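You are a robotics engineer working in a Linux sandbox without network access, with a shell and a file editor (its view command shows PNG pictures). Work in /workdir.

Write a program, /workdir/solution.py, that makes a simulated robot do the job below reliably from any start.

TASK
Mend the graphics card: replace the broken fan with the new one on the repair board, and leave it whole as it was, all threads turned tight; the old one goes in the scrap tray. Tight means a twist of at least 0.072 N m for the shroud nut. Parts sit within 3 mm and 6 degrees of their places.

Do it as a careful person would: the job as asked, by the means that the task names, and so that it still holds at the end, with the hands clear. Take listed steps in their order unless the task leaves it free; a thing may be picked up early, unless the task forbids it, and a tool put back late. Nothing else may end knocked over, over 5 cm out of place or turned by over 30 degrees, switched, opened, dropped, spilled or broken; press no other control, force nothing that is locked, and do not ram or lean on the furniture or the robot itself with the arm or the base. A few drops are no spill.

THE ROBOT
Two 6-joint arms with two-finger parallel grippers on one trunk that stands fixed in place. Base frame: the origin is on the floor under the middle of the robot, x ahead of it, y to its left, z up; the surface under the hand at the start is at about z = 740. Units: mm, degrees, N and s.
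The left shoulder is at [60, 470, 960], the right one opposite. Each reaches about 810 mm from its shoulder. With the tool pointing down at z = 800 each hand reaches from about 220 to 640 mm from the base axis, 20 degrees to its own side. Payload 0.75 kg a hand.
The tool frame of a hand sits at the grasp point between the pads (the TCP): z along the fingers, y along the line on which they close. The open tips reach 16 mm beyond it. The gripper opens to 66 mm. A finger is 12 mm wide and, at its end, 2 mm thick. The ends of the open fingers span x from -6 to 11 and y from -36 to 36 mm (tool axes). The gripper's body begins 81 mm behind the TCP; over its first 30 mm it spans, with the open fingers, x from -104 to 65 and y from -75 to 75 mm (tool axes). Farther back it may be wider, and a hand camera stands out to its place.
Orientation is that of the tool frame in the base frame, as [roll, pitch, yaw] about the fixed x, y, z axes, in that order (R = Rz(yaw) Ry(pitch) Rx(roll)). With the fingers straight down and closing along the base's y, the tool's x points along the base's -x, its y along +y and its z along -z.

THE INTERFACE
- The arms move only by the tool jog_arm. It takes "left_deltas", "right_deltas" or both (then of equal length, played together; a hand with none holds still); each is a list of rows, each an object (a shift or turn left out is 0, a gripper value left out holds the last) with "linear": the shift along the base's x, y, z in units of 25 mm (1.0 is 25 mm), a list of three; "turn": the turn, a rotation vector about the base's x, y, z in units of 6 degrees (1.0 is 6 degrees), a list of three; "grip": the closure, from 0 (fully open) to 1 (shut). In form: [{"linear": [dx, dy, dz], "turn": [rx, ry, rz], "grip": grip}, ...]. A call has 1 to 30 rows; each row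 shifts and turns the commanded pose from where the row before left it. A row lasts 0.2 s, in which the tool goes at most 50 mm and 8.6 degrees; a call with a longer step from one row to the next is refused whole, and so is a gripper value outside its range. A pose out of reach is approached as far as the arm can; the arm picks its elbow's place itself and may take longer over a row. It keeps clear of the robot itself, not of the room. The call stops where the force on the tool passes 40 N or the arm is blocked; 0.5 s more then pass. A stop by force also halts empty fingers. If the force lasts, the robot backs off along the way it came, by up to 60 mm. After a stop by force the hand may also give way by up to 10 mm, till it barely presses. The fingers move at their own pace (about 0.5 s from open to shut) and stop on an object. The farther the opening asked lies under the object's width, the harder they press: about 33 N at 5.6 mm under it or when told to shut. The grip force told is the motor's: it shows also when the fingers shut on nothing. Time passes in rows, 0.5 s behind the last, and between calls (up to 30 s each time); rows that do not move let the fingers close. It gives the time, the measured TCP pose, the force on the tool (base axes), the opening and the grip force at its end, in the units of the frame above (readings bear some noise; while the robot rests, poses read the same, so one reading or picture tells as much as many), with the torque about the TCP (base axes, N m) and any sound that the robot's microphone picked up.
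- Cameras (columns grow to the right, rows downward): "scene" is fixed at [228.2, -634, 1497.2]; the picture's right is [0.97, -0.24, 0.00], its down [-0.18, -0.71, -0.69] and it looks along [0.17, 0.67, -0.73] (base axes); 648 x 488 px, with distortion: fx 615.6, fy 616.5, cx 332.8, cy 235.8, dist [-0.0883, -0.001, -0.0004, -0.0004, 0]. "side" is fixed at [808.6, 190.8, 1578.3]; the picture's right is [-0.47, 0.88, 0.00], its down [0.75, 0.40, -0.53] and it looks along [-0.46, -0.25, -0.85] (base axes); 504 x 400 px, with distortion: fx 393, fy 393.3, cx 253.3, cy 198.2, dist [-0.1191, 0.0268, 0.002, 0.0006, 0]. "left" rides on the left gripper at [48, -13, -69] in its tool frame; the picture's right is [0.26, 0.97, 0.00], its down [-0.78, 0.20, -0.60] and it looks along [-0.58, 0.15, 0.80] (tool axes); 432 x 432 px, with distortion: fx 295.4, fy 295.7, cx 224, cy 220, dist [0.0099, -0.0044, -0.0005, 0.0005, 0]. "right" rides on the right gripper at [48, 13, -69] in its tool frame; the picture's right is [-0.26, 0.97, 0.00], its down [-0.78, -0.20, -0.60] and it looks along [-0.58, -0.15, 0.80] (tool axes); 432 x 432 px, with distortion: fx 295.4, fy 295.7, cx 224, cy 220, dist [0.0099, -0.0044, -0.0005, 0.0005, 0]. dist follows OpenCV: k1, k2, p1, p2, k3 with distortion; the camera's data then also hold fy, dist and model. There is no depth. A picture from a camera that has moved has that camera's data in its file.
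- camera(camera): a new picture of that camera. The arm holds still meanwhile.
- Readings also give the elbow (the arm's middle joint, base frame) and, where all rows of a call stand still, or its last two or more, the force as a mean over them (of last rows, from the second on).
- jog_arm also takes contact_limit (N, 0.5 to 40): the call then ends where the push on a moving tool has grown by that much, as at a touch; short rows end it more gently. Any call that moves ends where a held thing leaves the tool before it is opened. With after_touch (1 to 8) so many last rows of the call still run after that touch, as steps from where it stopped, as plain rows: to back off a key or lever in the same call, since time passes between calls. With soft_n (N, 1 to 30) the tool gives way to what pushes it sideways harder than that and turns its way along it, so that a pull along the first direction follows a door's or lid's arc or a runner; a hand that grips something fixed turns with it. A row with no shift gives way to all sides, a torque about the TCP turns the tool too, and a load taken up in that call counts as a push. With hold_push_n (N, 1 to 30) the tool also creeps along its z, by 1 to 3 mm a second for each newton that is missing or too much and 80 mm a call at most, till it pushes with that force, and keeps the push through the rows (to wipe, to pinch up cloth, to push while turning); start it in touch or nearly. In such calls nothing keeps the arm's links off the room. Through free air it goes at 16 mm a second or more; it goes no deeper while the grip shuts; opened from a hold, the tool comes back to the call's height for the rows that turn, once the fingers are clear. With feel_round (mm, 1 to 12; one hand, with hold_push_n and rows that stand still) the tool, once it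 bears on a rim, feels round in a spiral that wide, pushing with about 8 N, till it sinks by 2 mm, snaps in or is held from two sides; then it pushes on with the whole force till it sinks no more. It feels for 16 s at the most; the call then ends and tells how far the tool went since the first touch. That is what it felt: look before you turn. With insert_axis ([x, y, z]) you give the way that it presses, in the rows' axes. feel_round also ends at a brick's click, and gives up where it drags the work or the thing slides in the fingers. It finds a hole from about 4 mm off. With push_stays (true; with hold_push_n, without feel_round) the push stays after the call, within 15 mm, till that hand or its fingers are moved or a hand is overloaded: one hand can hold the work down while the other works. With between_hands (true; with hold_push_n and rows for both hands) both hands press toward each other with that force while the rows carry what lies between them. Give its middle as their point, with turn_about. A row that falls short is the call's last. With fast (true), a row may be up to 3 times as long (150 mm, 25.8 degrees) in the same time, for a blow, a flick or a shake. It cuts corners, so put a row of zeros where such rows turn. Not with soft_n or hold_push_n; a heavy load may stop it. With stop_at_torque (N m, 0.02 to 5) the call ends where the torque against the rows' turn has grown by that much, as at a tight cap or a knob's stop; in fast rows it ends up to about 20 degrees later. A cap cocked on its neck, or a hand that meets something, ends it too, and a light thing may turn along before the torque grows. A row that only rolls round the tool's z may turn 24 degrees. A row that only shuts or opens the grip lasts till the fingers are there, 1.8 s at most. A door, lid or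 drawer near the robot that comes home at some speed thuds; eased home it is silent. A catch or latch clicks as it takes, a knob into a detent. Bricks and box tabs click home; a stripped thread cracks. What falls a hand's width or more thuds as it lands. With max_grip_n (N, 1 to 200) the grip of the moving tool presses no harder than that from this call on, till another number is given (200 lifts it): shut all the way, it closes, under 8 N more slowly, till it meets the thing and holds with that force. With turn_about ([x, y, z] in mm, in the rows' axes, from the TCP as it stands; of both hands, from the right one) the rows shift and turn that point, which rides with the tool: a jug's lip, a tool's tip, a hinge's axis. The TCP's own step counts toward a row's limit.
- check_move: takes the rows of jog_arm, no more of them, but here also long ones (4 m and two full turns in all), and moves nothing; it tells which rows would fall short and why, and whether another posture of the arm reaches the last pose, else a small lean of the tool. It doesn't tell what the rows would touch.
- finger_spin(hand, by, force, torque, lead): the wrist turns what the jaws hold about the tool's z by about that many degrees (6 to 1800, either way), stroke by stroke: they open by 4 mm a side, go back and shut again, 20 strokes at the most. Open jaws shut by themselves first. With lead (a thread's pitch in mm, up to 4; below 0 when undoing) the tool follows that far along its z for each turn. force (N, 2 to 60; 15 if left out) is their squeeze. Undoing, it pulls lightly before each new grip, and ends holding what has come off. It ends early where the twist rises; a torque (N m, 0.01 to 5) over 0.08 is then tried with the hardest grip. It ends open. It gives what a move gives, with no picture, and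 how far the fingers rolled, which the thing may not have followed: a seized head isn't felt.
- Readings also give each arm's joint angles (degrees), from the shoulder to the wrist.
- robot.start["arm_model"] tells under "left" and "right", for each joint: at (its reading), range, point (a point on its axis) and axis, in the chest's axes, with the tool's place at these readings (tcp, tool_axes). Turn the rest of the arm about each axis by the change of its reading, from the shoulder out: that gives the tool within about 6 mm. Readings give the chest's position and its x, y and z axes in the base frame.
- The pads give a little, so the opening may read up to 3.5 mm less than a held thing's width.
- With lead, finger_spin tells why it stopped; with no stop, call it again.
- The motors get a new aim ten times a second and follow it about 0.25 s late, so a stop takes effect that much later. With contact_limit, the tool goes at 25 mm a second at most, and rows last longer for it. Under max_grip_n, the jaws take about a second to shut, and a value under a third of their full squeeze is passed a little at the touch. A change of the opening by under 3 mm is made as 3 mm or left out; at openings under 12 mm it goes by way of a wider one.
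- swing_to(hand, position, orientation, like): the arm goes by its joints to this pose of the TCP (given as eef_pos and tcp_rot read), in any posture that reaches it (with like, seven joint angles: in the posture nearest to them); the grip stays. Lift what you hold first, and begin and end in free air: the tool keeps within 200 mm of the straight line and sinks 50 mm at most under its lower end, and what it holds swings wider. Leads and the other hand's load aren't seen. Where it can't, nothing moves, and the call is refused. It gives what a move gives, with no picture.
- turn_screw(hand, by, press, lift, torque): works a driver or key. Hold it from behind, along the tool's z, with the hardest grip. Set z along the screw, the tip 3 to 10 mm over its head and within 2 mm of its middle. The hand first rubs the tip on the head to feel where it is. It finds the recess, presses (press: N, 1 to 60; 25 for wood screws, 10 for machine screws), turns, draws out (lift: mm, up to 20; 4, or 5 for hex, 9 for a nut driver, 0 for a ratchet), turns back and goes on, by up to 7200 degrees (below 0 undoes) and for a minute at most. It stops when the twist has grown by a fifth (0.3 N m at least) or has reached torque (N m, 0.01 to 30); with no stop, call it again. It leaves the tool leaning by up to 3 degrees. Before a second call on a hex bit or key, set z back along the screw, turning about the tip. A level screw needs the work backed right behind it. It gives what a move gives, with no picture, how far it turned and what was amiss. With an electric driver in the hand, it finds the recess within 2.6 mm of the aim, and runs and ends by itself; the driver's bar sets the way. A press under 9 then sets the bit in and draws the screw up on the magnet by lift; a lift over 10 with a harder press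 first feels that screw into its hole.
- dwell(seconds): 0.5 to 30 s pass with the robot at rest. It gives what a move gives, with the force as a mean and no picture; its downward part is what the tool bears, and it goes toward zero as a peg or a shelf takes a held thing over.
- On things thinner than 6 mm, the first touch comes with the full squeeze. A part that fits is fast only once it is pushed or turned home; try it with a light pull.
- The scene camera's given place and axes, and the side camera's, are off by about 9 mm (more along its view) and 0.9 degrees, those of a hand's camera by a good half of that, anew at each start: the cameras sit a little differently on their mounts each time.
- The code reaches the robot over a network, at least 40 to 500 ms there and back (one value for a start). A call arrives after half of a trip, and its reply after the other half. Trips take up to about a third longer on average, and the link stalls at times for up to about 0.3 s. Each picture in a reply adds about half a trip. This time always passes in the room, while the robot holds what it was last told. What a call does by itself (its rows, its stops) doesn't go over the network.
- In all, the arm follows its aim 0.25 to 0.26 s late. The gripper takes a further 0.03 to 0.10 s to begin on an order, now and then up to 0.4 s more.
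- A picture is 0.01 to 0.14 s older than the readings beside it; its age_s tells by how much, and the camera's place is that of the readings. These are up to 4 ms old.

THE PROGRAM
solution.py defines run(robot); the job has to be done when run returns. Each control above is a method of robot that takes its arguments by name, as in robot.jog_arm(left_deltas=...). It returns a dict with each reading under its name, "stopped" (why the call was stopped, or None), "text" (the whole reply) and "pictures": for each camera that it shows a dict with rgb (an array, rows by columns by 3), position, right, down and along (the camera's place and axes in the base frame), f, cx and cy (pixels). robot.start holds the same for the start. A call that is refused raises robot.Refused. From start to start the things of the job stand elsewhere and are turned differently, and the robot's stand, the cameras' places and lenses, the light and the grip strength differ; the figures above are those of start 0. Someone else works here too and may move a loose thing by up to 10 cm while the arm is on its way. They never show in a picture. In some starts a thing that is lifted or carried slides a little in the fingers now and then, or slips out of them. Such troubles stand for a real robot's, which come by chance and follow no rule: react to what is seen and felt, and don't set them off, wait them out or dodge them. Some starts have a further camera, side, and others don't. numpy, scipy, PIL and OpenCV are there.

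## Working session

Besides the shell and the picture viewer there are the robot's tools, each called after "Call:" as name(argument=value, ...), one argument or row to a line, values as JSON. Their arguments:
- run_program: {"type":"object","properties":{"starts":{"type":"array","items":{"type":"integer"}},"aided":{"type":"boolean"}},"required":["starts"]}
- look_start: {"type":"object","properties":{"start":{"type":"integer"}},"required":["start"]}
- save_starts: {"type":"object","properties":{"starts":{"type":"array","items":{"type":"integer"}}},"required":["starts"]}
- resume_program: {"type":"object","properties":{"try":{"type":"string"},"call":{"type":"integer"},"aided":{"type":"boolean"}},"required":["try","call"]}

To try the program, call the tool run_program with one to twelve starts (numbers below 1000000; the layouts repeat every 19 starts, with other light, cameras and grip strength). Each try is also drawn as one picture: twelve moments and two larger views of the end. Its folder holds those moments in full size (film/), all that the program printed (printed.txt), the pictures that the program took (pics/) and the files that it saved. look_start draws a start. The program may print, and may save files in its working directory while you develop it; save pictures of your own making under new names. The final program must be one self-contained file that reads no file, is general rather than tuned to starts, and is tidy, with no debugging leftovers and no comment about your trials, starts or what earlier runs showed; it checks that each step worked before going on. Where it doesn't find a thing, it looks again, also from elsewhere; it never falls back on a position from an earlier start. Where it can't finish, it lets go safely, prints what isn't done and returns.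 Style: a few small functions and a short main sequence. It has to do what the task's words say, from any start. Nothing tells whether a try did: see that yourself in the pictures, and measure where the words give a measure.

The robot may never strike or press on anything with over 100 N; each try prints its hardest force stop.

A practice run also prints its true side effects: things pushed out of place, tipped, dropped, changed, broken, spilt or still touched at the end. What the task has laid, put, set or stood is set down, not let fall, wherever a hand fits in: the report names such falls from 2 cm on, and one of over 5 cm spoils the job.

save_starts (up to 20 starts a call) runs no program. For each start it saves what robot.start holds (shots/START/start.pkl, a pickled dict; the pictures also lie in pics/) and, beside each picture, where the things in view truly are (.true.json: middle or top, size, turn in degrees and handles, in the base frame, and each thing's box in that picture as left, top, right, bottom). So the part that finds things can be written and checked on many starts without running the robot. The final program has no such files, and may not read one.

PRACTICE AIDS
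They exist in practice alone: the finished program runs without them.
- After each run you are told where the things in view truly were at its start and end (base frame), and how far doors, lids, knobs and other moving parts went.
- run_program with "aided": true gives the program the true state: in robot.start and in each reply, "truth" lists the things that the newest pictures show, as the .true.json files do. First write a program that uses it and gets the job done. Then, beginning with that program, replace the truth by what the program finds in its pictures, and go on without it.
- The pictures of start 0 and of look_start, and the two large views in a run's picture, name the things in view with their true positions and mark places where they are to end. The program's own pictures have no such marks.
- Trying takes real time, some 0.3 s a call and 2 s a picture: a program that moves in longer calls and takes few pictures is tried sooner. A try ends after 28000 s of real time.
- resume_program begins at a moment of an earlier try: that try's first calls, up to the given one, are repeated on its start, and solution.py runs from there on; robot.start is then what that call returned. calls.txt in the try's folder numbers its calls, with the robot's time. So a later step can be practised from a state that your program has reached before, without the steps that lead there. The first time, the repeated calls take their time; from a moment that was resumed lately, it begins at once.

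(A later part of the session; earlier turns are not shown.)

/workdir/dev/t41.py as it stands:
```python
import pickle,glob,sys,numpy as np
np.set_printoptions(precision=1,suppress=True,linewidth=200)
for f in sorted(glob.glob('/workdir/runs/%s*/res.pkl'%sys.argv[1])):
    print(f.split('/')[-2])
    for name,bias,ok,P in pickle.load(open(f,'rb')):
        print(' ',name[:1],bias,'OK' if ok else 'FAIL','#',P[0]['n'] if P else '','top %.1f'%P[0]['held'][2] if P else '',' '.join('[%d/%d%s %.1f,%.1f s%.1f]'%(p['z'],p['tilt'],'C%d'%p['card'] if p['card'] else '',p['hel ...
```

Call:
run_program(
  starts=[11,115,114,110,116,117,118,100],
  aided=true,
)

```text
start 11: the program ran to its end; ended at 1462 s after 1212 calls; force stops 0; side effects: gpu nut0 is still touched; picture: runs/036_start11/film.png
truly, at the start (base frame, mm): fan shroud middle [293.0, -28.0, 783.0], turned -90.0 degrees; fan middle [336.0, 174.0, 754.0], turned -84.0 degrees; fan middle [293.0, -59.0, 780.0], turned -90.0 degrees; shroud nut middle [293.0, 41.0, 799.0], turned -90.0 degrees; shroud nut middle [293.0, -97.0, 799.0], turned -90.0 degrees; broken fan middle [293.0, 3.0, 780.0], turned -90.0 degrees; scrap tray top [353.0, -263.0, 752.0], turned -90.0 degrees; scrap tray middle [353.0, -263.0, 760.0], turned -90.0 degrees; graphics card middle [289.0, -27.0, 777.0], turned -90.0 degrees; repair board middle [313.0, -28.0, 752.0], turned -90.0 degrees; graphics card leaflet middle [613.0, -99.0, 873.0], turned -85.0 degrees
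truly, at the end (base frame, mm): fan shroud middle [294.0, -51.0, 788.0], turned -90.0 degrees; fan middle [337.0, 174.0, 754.0], turned -84.0 degrees; fan middle [294.0, -82.0, 786.0], turned -90.0 degrees; shroud nut middle [299.0, -107.0, 819.0], turned 46.0 degrees; shroud nut middle [294.0, -120.0, 810.0], turned -127.0 degrees; broken fan middle [295.0, -20.0, 785.0], turned -90.0 degrees; scrap tray top [354.0, -263.0, 752.0], turned -90.0 degrees; graphics card middle [290.0, -50.0, 783.0], turned -90.0 degrees; repair board middle [314.0, -28.0, 752.0], turned -90.0 degrees; scrap tray middle [354.0, -263.0, 760.0], turned -90.0 degrees; graphics card leaflet middle [613.0, -99.0, 873.0], turned -85.0 degrees; yellow plug middle [462.0, -727.0, 745.0], turned -90.0 degrees
the left arm was held up # 481
the right arm was held up # 595
the right nut is not where it was # 720
the right nut is nowhere to be seen # 781
the right arm was held up # 824
the right nut is not where it was # 1001
the left arm was held up # 1036
the left arm was held up # 1083
the left arm was held up # 1148
the left arm was held up # 1152
the left arm was held up # 1212

start 115: the program ran to its end; ended at 930 s after 713 calls; force stops 0; side effects: none; picture: runs/036_start115/film.png
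truly, at the start (base frame, mm): fan shroud middle [393.0, -28.0, 783.0], turned -90.0 degrees; fan middle [314.0, 160.0, 754.0], turned 169.0 degrees; fan middle [393.0, -59.0, 780.0], turned -90.0 degrees; shroud nut middle [393.0, 41.0, 799.0], turned -90.0 degrees; shroud nut middle [393.0, -97.0, 799.0], turned -90.0 degrees; broken fan middle [393.0, 3.0, 780.0], turned -90.0 degrees; scrap tray top [453.0, -263.0, 752.0], turned -90.0 degrees; scrap tray middle [453.0, -263.0, 760.0], turned -90.0 degrees; graphics card middle [389.0, -27.0, 777.0], turned -90.0 degrees; repair board middle [413.0, -28.0, 752.0], turned -90.0 degrees
truly, at the end (base frame, mm): fan shroud middle [392.0, -28.0, 783.0], turned -90.0 degrees; fan middle [314.0, 160.0, 754.0], turned 169.0 degrees; fan middle [393.0, -58.0, 780.0], turned -90.0 degrees; shroud nut middle [391.0, 102.0, 758.0], turned -165.0 degrees; shroud nut middle [392.0, -154.0, 758.0], turned -104.0 degrees; broken fan middle [392.0, 3.0, 780.0], turned -90.0 degrees; scrap tray top [453.0, -263.0, 752.0], turned -90.0 degrees; scrap tray middle [453.0, -263.0, 760.0], turned -90.0 degrees; graphics card middle [389.0, -27.0, 777.0], turned -90.0 degrees; repair board middle [413.0, -28.0, 752.0], turned -90.0 degrees; yellow plug middle [562.0, -727.0, 745.0], turned -90.0 degrees

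start 114: the program ran to its end; ended at 842 s after 707 calls; force stops 0; side effects: none; picture: runs/036_start114/film.png
truly, at the start (base frame, mm): fan shroud middle [443.0, -28.0, 783.0], turned -90.0 degrees; fan middle [350.0, 172.0, 754.0], turned 0.0 degrees; fan middle [443.0, -59.0, 780.0], turned -90.0 degrees; shroud nut middle [443.0, 41.0, 799.0], turned -90.0 degrees; shroud nut middle [443.0, -97.0, 799.0], turned -90.0 degrees; broken fan middle [443.0, 3.0, 780.0], turned -90.0 degrees; scrap tray top [503.0, -263.0, 752.0], turned -90.0 degrees; graphics card middle [439.0, -27.0, 777.0], turned -90.0 degrees; repair board middle [463.0, -28.0, 752.0], turned -90.0 degrees; scrap tray middle [503.0, -263.0, 760.0], turned -90.0 degrees
truly, at the end (base frame, mm): fan shroud middle [443.0, -29.0, 783.0], turned -90.0 degrees; fan middle [350.0, 172.0, 754.0], turned 0.0 degrees; fan middle [443.0, -59.0, 780.0], turned -90.0 degrees; shroud nut middle [444.0, 101.0, 758.0], turned -78.0 degrees; shroud nut middle [442.0, -154.0, 758.0], turned -165.0 degrees; broken fan middle [443.0, 3.0, 780.0], turned -89.0 degrees; scrap tray top [503.0, -263.0, 752.0], turned -90.0 degrees; scrap tray middle [503.0, -263.0, 760.0], turned -90.0 degrees; graphics card middle [439.0, -27.0, 777.0], turned -90.0 degrees; repair board middle [463.0, -28.0, 752.0], turned -90.0 degrees; graphics card leaflet middle [744.0, 26.0, 873.0], turned -86.0 degrees; yellow plug middle [612.0, -727.0, 745.0], turned -90.0 degrees

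start 110: the program ran to its end; ended at 891 s after 739 calls; force stops 1, the hardest at 40 N; side effects: none; picture: runs/036_start110/film.png
truly, at the start (base frame, mm): fan shroud middle [343.0, 22.0, 783.0], turned -90.0 degrees; fan middle [379.0, 263.0, 754.0], turned -80.0 degrees; fan middle [343.0, -9.0, 780.0], turned -90.0 degrees; shroud nut middle [343.0, 91.0, 799.0], turned -90.0 degrees; shroud nut middle [343.0, -47.0, 799.0], turned -90.0 degrees; broken fan middle [343.0, 53.0, 780.0], turned -90.0 degrees; scrap tray top [403.0, -213.0, 752.0], turned -90.0 degrees; scrap tray middle [403.0, -213.0, 760.0], turned -90.0 degrees; graphics card middle [339.0, 23.0, 777.0], turned -90.0 degrees; repair board middle [363.0, 22.0, 752.0], turned -90.0 degrees; graphics card leaflet middle [651.0, 148.0, 873.0], turned -85.0 degrees
truly, at the end (base frame, mm): fan shroud middle [343.0, 22.0, 783.0], turned -90.0 degrees; fan middle [379.0, 263.0, 754.0], turned -80.0 degrees; fan middle [343.0, -9.0, 780.0], turned -90.0 degrees; shroud nut middle [342.0, 146.0, 758.0], turned -164.0 degrees; shroud nut middle [344.0, -107.0, 758.0], turned -15.0 degrees; broken fan middle [343.0, 53.0, 780.0], turned -90.0 degrees; scrap tray top [403.0, -213.0, 752.0], turned -90.0 degrees; scrap tray middle [403.0, -213.0, 760.0], turned -90.0 degrees; graphics card leaflet middle [651.0, 148.0, 873.0], turned -85.0 degrees; graphics card middle [339.0, 23.0, 777.0], turned -90.0 degrees; repair board middle [363.0, 22.0, 752.0], turned -90.0 degrees; yellow plug middle [512.0, -677.0, 745.0], turned -90.0 degrees
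the left wrist was stopped: stopped in row 4 (left hand): the force on the tool passed its limit at 40 N (the readings are from after the stop); the commanded pose is now the measured one # 698

start 116: the program ran to its end; ended at 993 s after 752 calls; force stops 0; side effects: none; picture: runs/036_start116/film.png
truly, at the start (base frame, mm): fan shroud middle [343.0, -128.0, 783.0], turned -90.0 degrees; fan middle [296.0, 137.0, 754.0], turned -26.0 degrees; fan middle [343.0, -159.0, 780.0], turned -90.0 degrees; shroud nut middle [343.0, -59.0, 799.0], turned -90.0 degrees; shroud nut middle [343.0, -197.0, 799.0], turned -90.0 degrees; broken fan middle [343.0, -97.0, 780.0], turned -90.0 degrees; scrap tray top [403.0, -363.0, 752.0], turned -90.0 degrees; graphics card middle [339.0, -127.0, 777.0], turned -90.0 degrees; repair board middle [363.0, -128.0, 752.0], turned -90.0 degrees; scrap tray middle [403.0, -363.0, 760.0], turned -90.0 degrees; graphics card leaflet middle [658.0, -157.0, 873.0], turned -86.0 degrees
truly, at the end (base frame, mm): fan shroud middle [343.0, -128.0, 783.0], turned -90.0 degrees; fan middle [296.0, 137.0, 754.0], turned -26.0 degrees; fan middle [343.0, -159.0, 780.0], turned -90.0 degrees; shroud nut middle [344.0, 0.0, 758.0], turned -106.0 degrees; shroud nut middle [342.0, -256.0, 758.0], turned -13.0 degrees; broken fan middle [343.0, -97.0, 780.0], turned -90.0 degrees; scrap tray top [403.0, -363.0, 752.0], turned -90.0 degrees; scrap tray middle [403.0, -363.0, 760.0], turned -90.0 degrees; graphics card middle [339.0, -127.0, 777.0], turned -90.0 degrees; repair board middle [363.0, -128.0, 752.0], turned -90.0 degrees; yellow plug middle [512.0, -827.0, 745.0], turned -90.0 degrees; graphics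 card leaflet middle [658.0, -157.0, 873.0], turned -86.0 degrees

start 117: the program ran to its end; ended at 1081 s after 933 calls; force stops 0; side effects: none; picture: runs/036_start117/film.png
truly, at the start (base frame, mm): fan shroud middle [443.0, -28.0, 783.0], turned -90.0 degrees; fan middle [371.0, 229.0, 754.0], turned -86.0 degrees; fan middle [443.0, -59.0, 780.0], turned -90.0 degrees; shroud nut middle [443.0, 41.0, 799.0], turned -90.0 degrees; shroud nut middle [443.0, -97.0, 799.0], turned -90.0 degrees; broken fan middle [443.0, 3.0, 780.0], turned -90.0 degrees; scrap tray top [503.0, -263.0, 752.0], turned -90.0 degrees; scrap tray middle [503.0, -263.0, 760.0], turned -90.0 degrees; graphics card middle [439.0, -27.0, 777.0], turned -90.0 degrees; repair board middle [463.0, -28.0, 752.0], turned -90.0 degrees
truly, at the end (base frame, mm): fan shroud middle [444.0, -28.0, 783.0], turned -90.0 degrees; fan middle [371.0, 229.0, 754.0], turned -86.0 degrees; fan middle [443.0, -58.0, 780.0], turned -90.0 degrees; shroud nut middle [440.0, 100.0, 758.0], turned -13.0 degrees; shroud nut middle [443.0, -153.0, 758.0], turned 174.0 degrees; broken fan middle [443.0, 3.0, 780.0], turned -90.0 degrees; scrap tray top [503.0, -263.0, 752.0], turned -90.0 degrees; scrap tray middle [503.0, -263.0, 760.0], turned -90.0 degrees; graphics card middle [439.0, -27.0, 777.0], turned -90.0 degrees; repair board middle [463.0, -28.0, 752.0], turned -90.0 degrees; yellow plug middle [612.0, -727.0, 745.0], turned -90.0 degrees
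the right arm was held up # 543
the right nut hangs on its thread # 578
the right nut left the fingers # 680
the left nut does not find its thread # 807

start 118: the program ran to its end; ended at 1044 s after 831 calls; force stops 0; side effects: none; picture: runs/036_start118/film.png
truly, at the start (base frame, mm): fan shroud middle [393.0, 72.0, 783.0], turned -90.0 degrees; fan middle [391.0, 295.0, 754.0], turned 53.0 degrees; fan middle [393.0, 41.0, 780.0], turned -90.0 degrees; shroud nut middle [393.0, 141.0, 799.0], turned -90.0 degrees; shroud nut middle [393.0, 3.0, 799.0], turned -90.0 degrees; broken fan middle [393.0, 103.0, 780.0], turned -90.0 degrees; scrap tray top [453.0, -163.0, 752.0], turned -90.0 degrees; scrap tray middle [453.0, -163.0, 760.0], turned -90.0 degrees; graphics card middle [389.0, 73.0, 777.0], turned -90.0 degrees; repair board middle [413.0, 72.0, 752.0], turned -90.0 degrees; graphics card leaflet middle [729.0, -23.0, 873.0], turned -79.0 degrees
truly, at the end (base frame, mm): fan shroud middle [392.0, 73.0, 783.0], turned -90.0 degrees; fan middle [391.0, 295.0, 754.0], turned 53.0 degrees; fan middle [392.0, 42.0, 780.0], turned -90.0 degrees; shroud nut middle [393.0, 205.0, 758.0], turned -104.0 degrees; shroud nut middle [469.0, 50.0, 758.0], turned 15.0 degrees; broken fan middle [392.0, 104.0, 780.0], turned -90.0 degrees; scrap tray top [453.0, -163.0, 752.0], turned -90.0 degrees; scrap tray middle [453.0, -163.0, 760.0], turned -90.0 degrees; graphics card middle [389.0, 73.0, 777.0], turned -90.0 degrees; repair board middle [413.0, 72.0, 752.0], turned -90.0 degrees; graphics card leaflet middle [729.0, -23.0, 873.0], turned -79.0 degrees; yellow plug middle [562.0, -627.0, 745.0], turned -90.0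 degrees
the left nut does not find its thread # 471

start 100: the program ran to its end; ended at 944 s after 751 calls; force stops 0; side effects: none; picture: runs/036_start100/film.png
truly, at the start (base frame, mm): fan shroud middle [393.0, 22.0, 783.0], turned -90.0 degrees; fan middle [391.0, 253.0, 754.0], turned 130.0 degrees; fan middle [393.0, -9.0, 780.0], turned -90.0 degrees; shroud nut middle [393.0, 91.0, 799.0], turned -90.0 degrees; shroud nut middle [393.0, -47.0, 799.0], turned -90.0 degrees; broken fan middle [393.0, 53.0, 780.0], turned -90.0 degrees; scrap tray top [453.0, -213.0, 752.0], turned -90.0 degrees; graphics card middle [389.0, 23.0, 777.0], turned -90.0 degrees; scrap tray middle [453.0, -213.0, 760.0], turned -90.0 degrees; repair board middle [413.0, 22.0, 752.0], turned -90.0 degrees; graphics card leaflet middle [731.0, 58.0, 873.0], turned -75.0 degrees
truly, at the end (base frame, mm): fan shroud middle [394.0, 22.0, 783.0], turned -90.0 degrees; fan middle [391.0, 253.0, 754.0], turned 130.0 degrees; fan middle [394.0, -9.0, 780.0], turned -90.0 degrees; shroud nut middle [392.0, 149.0, 758.0], turned -51.0 degrees; shroud nut middle [396.0, -108.0, 758.0], turned -14.0 degrees; broken fan middle [394.0, 53.0, 780.0], turned -90.0 degrees; scrap tray top [453.0, -213.0, 752.0], turned -90.0 degrees; scrap tray middle [453.0, -213.0, 760.0], turned -90.0 degrees; graphics card middle [389.0, 23.0, 777.0], turned -90.0 degrees; repair board middle [413.0, 22.0, 752.0], turned -90.0 degrees; yellow plug middle [562.0, -677.0, 745.0], turned -90.0 degrees
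the right nut hangs on its thread # 604
the left arm was held up # 698
```

```bash
cd /workdir; python3 dev/t41.py 036 | cut -c1-420; grep -h HELD runs/036*/log.txt | cut -c1-260
```

```text
036_start100
  r (0, 0) OK # 255 top 47.3 [806/1 3.9,-0.0 s0.0] [806/1 -0.5,-0.1 s0.0] [803/0 -0.6,-0.9 s3.2]
  l (0, 0) OK # 332 top 46.2 [806/0 5.5,-1.3 s0.0] [803/0 1.1,-0.5 s3.1]
  l (0, 1.5) OK # 405 top 46.8 [806/1 3.7,2.2 s0.0] [806/0 -0.5,1.4 s0.1] [805/2 1.2,-0.5 s1.6] [805/3 1.0,-0.2 s-0.2] [806/1 0.7,1.0 s-1.1] [804/1 0.9,0.4 s2.3]
  r (0, 1.5) OK # 493 top 47.2 [807/1 4.6,-2.6 s0.0] [804/0 0.4,-1.0 s2.9]
  r (-1.5, 0) OK # 566 top 48.1 [807/0 3.2,-1.1 s0.0] [803/0 -0.0,0.0 s3.0]
  l (1.1, -1.1) OK # 670 top 46.7 [806/0 4.8,-0.3 s0.0] [804/0 0.7,-0.8 s2.8]
036_start11
  r (0, 0) OK # 259 top 46.4 [806/1 4.8,-0.1 s0.0] [806/1 -0.0,0.7 s0.2] [803/0 0.5,-0.7 s2.8]
  l (0, 0) OK # 340 top 46.1 [806/0 4.4,-0.9 s0.0] [803/0 0.8,-0.7 s3.1]
  l (0, 1.5) OK # 411 top 45.9 [807/1 4.3,1.5 s0.0] [806/1 1.0,1.1 s0.5] [806/1 0.2,2.3 s0.2] [806/1 0.3,0.8 s0.1] [806/1 0.8,2.1 s0.2] [806/1 -0.9,1.3 s0.0] [806/1 0.3,0.7 s0.4] [806/1 -0.3,2.7 s-0.1] [806/1 -0.4,0.4 s0.1] [806/1 2.0,1.3 s0.1] [806/1 -1.5,2.8 s0.3] [803/0 0.5,-0.9 s2.6]
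  r (0, 1.5) OK # 566 top 46.6 [806/1 4.2,-1.9 s0.0] [803/0 1.1,-1.8 s3.3]
  r (0, 1.5) FAIL # 665 top 47.9 [810/2C2 3.9,-3.0 s0.0] [809/2C2 1.6,-0.3 s-0.2] [809/2C2 1.7,-0.9 s-0.1] [809/2C2 1.5,-1.7 s0.0] [809/2C2 1.7,-2.3 s0.3] [809/2C2 1.3,-2.9 s0.1] [809/2C2 1.6,-2.8 s0.8] [809/2C2 1.9,-3.3 s0.0] [809/2C2 -0.3,-1.7 s0.4] [810/2C2 2.4,-3.8 s0.4] [809/2C2 0.1,-4.1 s0.6] [809/2C2 2.1,-4.3 s0.3] [809/2C2 2.7,-6.9 s1.8]
  r (0, 1.5) FAIL #   
  r (0, 1.5) OK # 875 top 46.2 [813/3C2 4.1,-1.4 s0.0] [812/6C2 -0.1,-2.3 s0.7] [813/5C2 -0.6,-2.4 s-0.1] [809/2C2 0.0,-1.1 s2.9]
  r (-1.5, 0) OK # 952 top 46.2 [812/1C2 1.9,0.1 s0.0] [812/1C2 -0.9,-1.9 s0.4] [812/2C2 -0.7,-2.5 s-0.2] [812/2C2 -1.5,-0.9 s-0.4] [810/2C2 -0.0,-1.3 s2.8]
  r (-1.5, 0) FAIL #   
  r (-1.5, 0) FAIL #   
036_start110
  r (0, 0) OK # 259 top 47.1 [806/1 4.1,-0.2 s0.0] [804/0 -0.9,-0.8 s2.8]
  l (0, 0) OK # 338 top 47.0 [806/0 4.0,0.1 s0.0] [803/0 -0.4,0.4 s3.0]
  l (0, 1.5) OK # 415 top 47.0 [806/0 3.9,3.2 s0.0] [806/1 0.3,2.1 s0.3] [806/1 0.5,1.7 s-0.1] [803/0 -0.1,0.0 s3.1]
  r (0, 1.5) OK # 502 top 47.2 [807/1 3.4,-0.9 s0.0] [804/0 -0.3,-0.9 s2.9]
  r (-1.5, 0) OK # 585 top 47.2 [806/1 3.0,-0.5 s0.0] [803/0 -0.9,-0.5 s2.8]
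  l (1.1, -1.1) OK # 661 top 46.6 [806/1 5.2,-0.9 s0.0] [806/1 2.0,-2.2 s-0.4] [806/1 1.8,-2.6 s0.0] [806/2 2.7,-4.5 s-0.2] [806/3 0.6,-1.9 s0.4] [803/0 -0.6,-0.6 s1.9]
036_start114
  r (0, 0) OK # 249 top 47.9 [807/0 4.5,-0.6 s0.0] [803/0 -0.4,-0.7 s3.0]
  l (0, 0) OK # 321 top 47.1 [806/1 4.3,-0.8 s0.0] [804/0 0.1,-0.6 s2.7]
  l (0, 1.5) OK # 398 top 46.3 [806/0 4.9,1.2 s0.0] [807/0 0.4,0.9 s0.1] [806/1 0.1,1.1 s0.1] [806/1 1.0,0.4 s0.2] [806/1 0.7,1.7 s0.1] [806/1 -0.3,2.0 s0.4] [806/0 1.7,-0.2 s0.2] [806/2 -0.1,1.0 s0.2] [804/4 -0.2,-1.3 s1.9]
  r (0, 1.5) OK # 502 top 47.8 [806/1 5.0,-1.7 s0.0] [803/0 -0.7,0.3 s2.6]
  r (-1.5, 0) OK # 570 top 48.5 [807/0 3.7,-0.1 s0.0] [803/0 -0.9,-0.6 s3.1]
  l (1.1, -1.1) OK # 650 top 46.9 [806/0 5.0,-0.9 s0.0] [806/2 1.8,-2.7 s0.0] [803/0 0.4,0.0 s2.9]
036_start115
  r (0, 0) OK # 264 top 47.7 [806/1 4.2,-0.5 s0.0] [803/0 0.1,-0.8 s3.0]
  l (0, 0) OK # 343 top 47.7 [807/0 4.7,-0.1 s0.0] [806/1 0.5,-0.2 s0.4] [803/0 0.3,0.6 s2.3]
  l (0, 1.5) OK # 421 top 47.2 [806/1 5.2,1.2 s0.0] [806/1 1.1,1.5 s0.1] [804/0 0.4,0.9 s2.9]
  r (0, 1.5) OK # 499 top 47.2 [806/1 4.3,-1.5 s0.0] [803/0 0.4,-0.8 s2.8]
  r (-1.5, 0) OK # 574 top 48.4 [806/0 2.3,0.2 s0.0] [804/0 0.3,-0.8 s2.6]
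  l (1.1, -1.1) OK # 651 top 46.8 [806/0 5.1,-0.4 s0.0] [807/0 2.1,-2.0 s0.1] [807/1 1.6,-2.0 s-0.2] [806/0 2.0,-3.6 s0.3] [803/0 1.3,-0.3 s2.8]
036_start116
  r (0, 0) OK # 272 top 47.0 [806/1 3.9,-0.0 s0.0] [803/0 0.2,-1.4 s2.7]
  l (0, 0) OK # 351 top 46.6 [806/1 4.0,0.1 s0.0] [803/0 -0.6,1.8 s2.9]
  l (0, 1.5) OK # 436 top 46.6 [806/1 2.7,1.0 s0.0] [803/0 -0.8,2.1 s2.8]
  r (0, 1.5) OK # 511 top 46.8 [806/0 4.4,-1.6 s0.0] [803/0 0.2,-1.8 s2.7]
  r (-1.5, 0) OK # 585 top 47.3 [806/1 1.9,-0.2 s0.0] [803/0 -0.9,-0.1 s1.0] [803/3 0.1,-1.7 s1.8]
  l (1.1, -1.1) OK # 670 top 46.5 [806/1 4.9,-0.2 s0.0] [806/1 1.8,0.6 s0.2] [806/1 1.8,0.4 s0.1] [806/2 2.0,-0.9 s0.3] [806/2 3.4,1.6 s0.2] [806/2 0.1,-0.5 s0.1] [806/1 1.7,0.1 s0.7] [806/0 1.9,1.5 s0.5] [807/1 0.5,-0.8 s-0.1] [806/1 3.4,2.1 s0.3] [804/1C1 -0.4,1.4 s2.8]
036_start117
  r (0, 0) OK # 263 top 47.9 [807/0 4.7,-0.5 s0.0] [803/0 -0.0,-0.9 s3.1]
  l (0, 0) OK # 342 top 45.5 [807/1 2.7,0.8 s0.0] [807/1 -0.1,0.4 s-0.2] [804/0 0.5,0.2 s2.9]
  l (0, 1.5) OK # 424 top 47.0 [806/1 4.1,1.8 s0.0] [806/1 0.5,1.5 s0.1] [806/1 1.3,1.3 s0.1] [803/0 0.3,-0.3 s3.1]
  r (0, 1.5) OK # 506 top 47.8 [807/0 4.6,-1.3 s0.0] [806/0 0.4,-2.2 s0.0] [803/0 0.5,-1.1 s2.8]
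  r (-1.5, 0) OK # 646 top 46.5 [807/1 2.3,-0.1 s0.0] [803/0 0.5,-1.7 s3.0]
  l (1.1, -1.1) FAIL # 763 top 46.4 [807/1 5.7,-1.0 s0.0] [806/1 1.9,-0.7 s0.3] [807/1 2.6,-1.8 s0.0] [807/1 2.5,-2.3 s0.1] [807/1 1.8,-1.0 s-0.1] [807/1 1.4,-1.9 s0.1] [807/1 3.8,-2.9 s-0.4] [807/1 1.4,-0.1 s0.2] [807/1 2.2,-1.7 s0.2] [807/1 2.7,-2.6 s0.0] [807/1 1.3,-0.9 s-0.1] [807/1 3.8,-3.9 s-0.2] [807/1 2.9,-0.4 s0.1]
  l (1.1, -1.1) OK # 862 top 46.8 [807/0 5.8,-1.8 s0.0] [806/0 0.3,-1.3 s0.3] [806/1 0.4,-1.3 s0.3] [807/1 2.4,-3.2 s-0.6] [807/1 2.9,-2.5 s0.1] [806/1 0.1,-1.5 s0.7] [807/1 0.2,-2.0 s-0.7] [805/1 -0.1,-1.5 s2.1]
036_start118
  r (0, 0) OK # 270 top 47.8 [807/1 5.2,0.2 s0.0] [803/0 0.5,-0.0 s2.9]
  l (0, 0) OK # 353 top 47.5 [806/1 3.4,0.3 s0.0] [803/0 0.9,-0.5 s2.9]
  l (0, 1.5) FAIL # 425 top 46.1 [806/1 3.9,1.5 s0.0] [803/0 0.8,1.5 s0.0] [806/1 1.1,1.3 s-0.3] [807/1 1.0,0.5 s0.0] [806/1 2.0,2.2 s0.5] [806/1 0.7,0.5 s0.2] [806/1 2.1,0.0 s0.1] [807/1 1.0,1.7 s-0.3] [804/3 1.4,-1.3 s2.2] [806/1 2.2,1.3 s-1.5] [806/2 -0.9,2.6 s0.0] [804/0 1.5,-1.5 s3.0] [806/2 1.3,3.1 s-3.0]
  l (0, 1.5) OK # 518 top 47.3 [806/1 5.0,0.9 s0.0] [806/1 0.8,0.7 s0.2] [803/0 1.1,-0.3 s3.0]
  r (0, 1.5) OK # 605 top 47.6 [807/0 4.0,-1.7 s0.0] [806/1 1.1,-0.8 s0.1] [807/0 0.4,-0.8 s0.1] [803/0 1.3,1.1 s3.2]
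  r (-1.5, 0) OK # 696 top 47.6 [807/0 3.0,1.6 s0.0] [807/1 0.2,3.1 s-0.1] [804/1C1 1.2,0.9 s2.3]
  l (1.1, -1.1) OK # 786 top 48.6 [807/0 5.1,-0.5 s0.0] [803/0 0.8,-0.2 s3.0]
  HELD [ 1.45 76.41 71.02] (1, 2) [-4.93 -5.09  0.51]
  HELD [ 1.01 77.25 71.91] (1, 2) [-7.57  1.52 -8.19]
  HELD [  1.31 -75.31  72.06] (1, 2) [-1.73  6.76  3.17]
  HELD [  3.39 -64.93  77.54] (1.2, 5) [0.72 4.71 0.68] [0.18 4.68 1.43] [-0.64  4.44  1.6 ] [-0.93  4.05  1.32]
  HELD [ -0.62 -68.35  84.62] (3, 25) [-5.52 -6.1   0.7 ] [-5.71 -6.02  0.01] [-5.92 -5.41  1.19] [-5.92 -5.1   1.48]
  HELD [ -0.32 -68.43  86.71] (3, 25) [-4.88 -3.41  0.78] [-6.97 -2.77 -0.03] [-6.08 -2.99  1.88] [-5.07 -3.1   1.59]
  HELD [  2.1  -67.66  78.03] (0.5, 2) [-3.92 -2.45 -2.83] [-4.22 -1.85 -2.44] [-4.11 -1.65 -2.54] [-4.31 -1.35 -2.34]
  HELD [  6.52 -66.47  88.53] (3, 6) [7.13 2.41 0.67] [7.93 2.4  3.27] [8.83 2.2  2.77] [7.33 2.9  0.37]
  HELD [  2.47 -67.    75.53] (0.5, 2) [-2.43 -0.31 -3.42] [-2.64  0.19 -3.23] [-2.54  0.1  -3.23] [-2.53 -0.11 -3.12]
  HELD [  1.37 -76.88  74.94] (1, 2) [-1.13  4.12  1.1 ]
```

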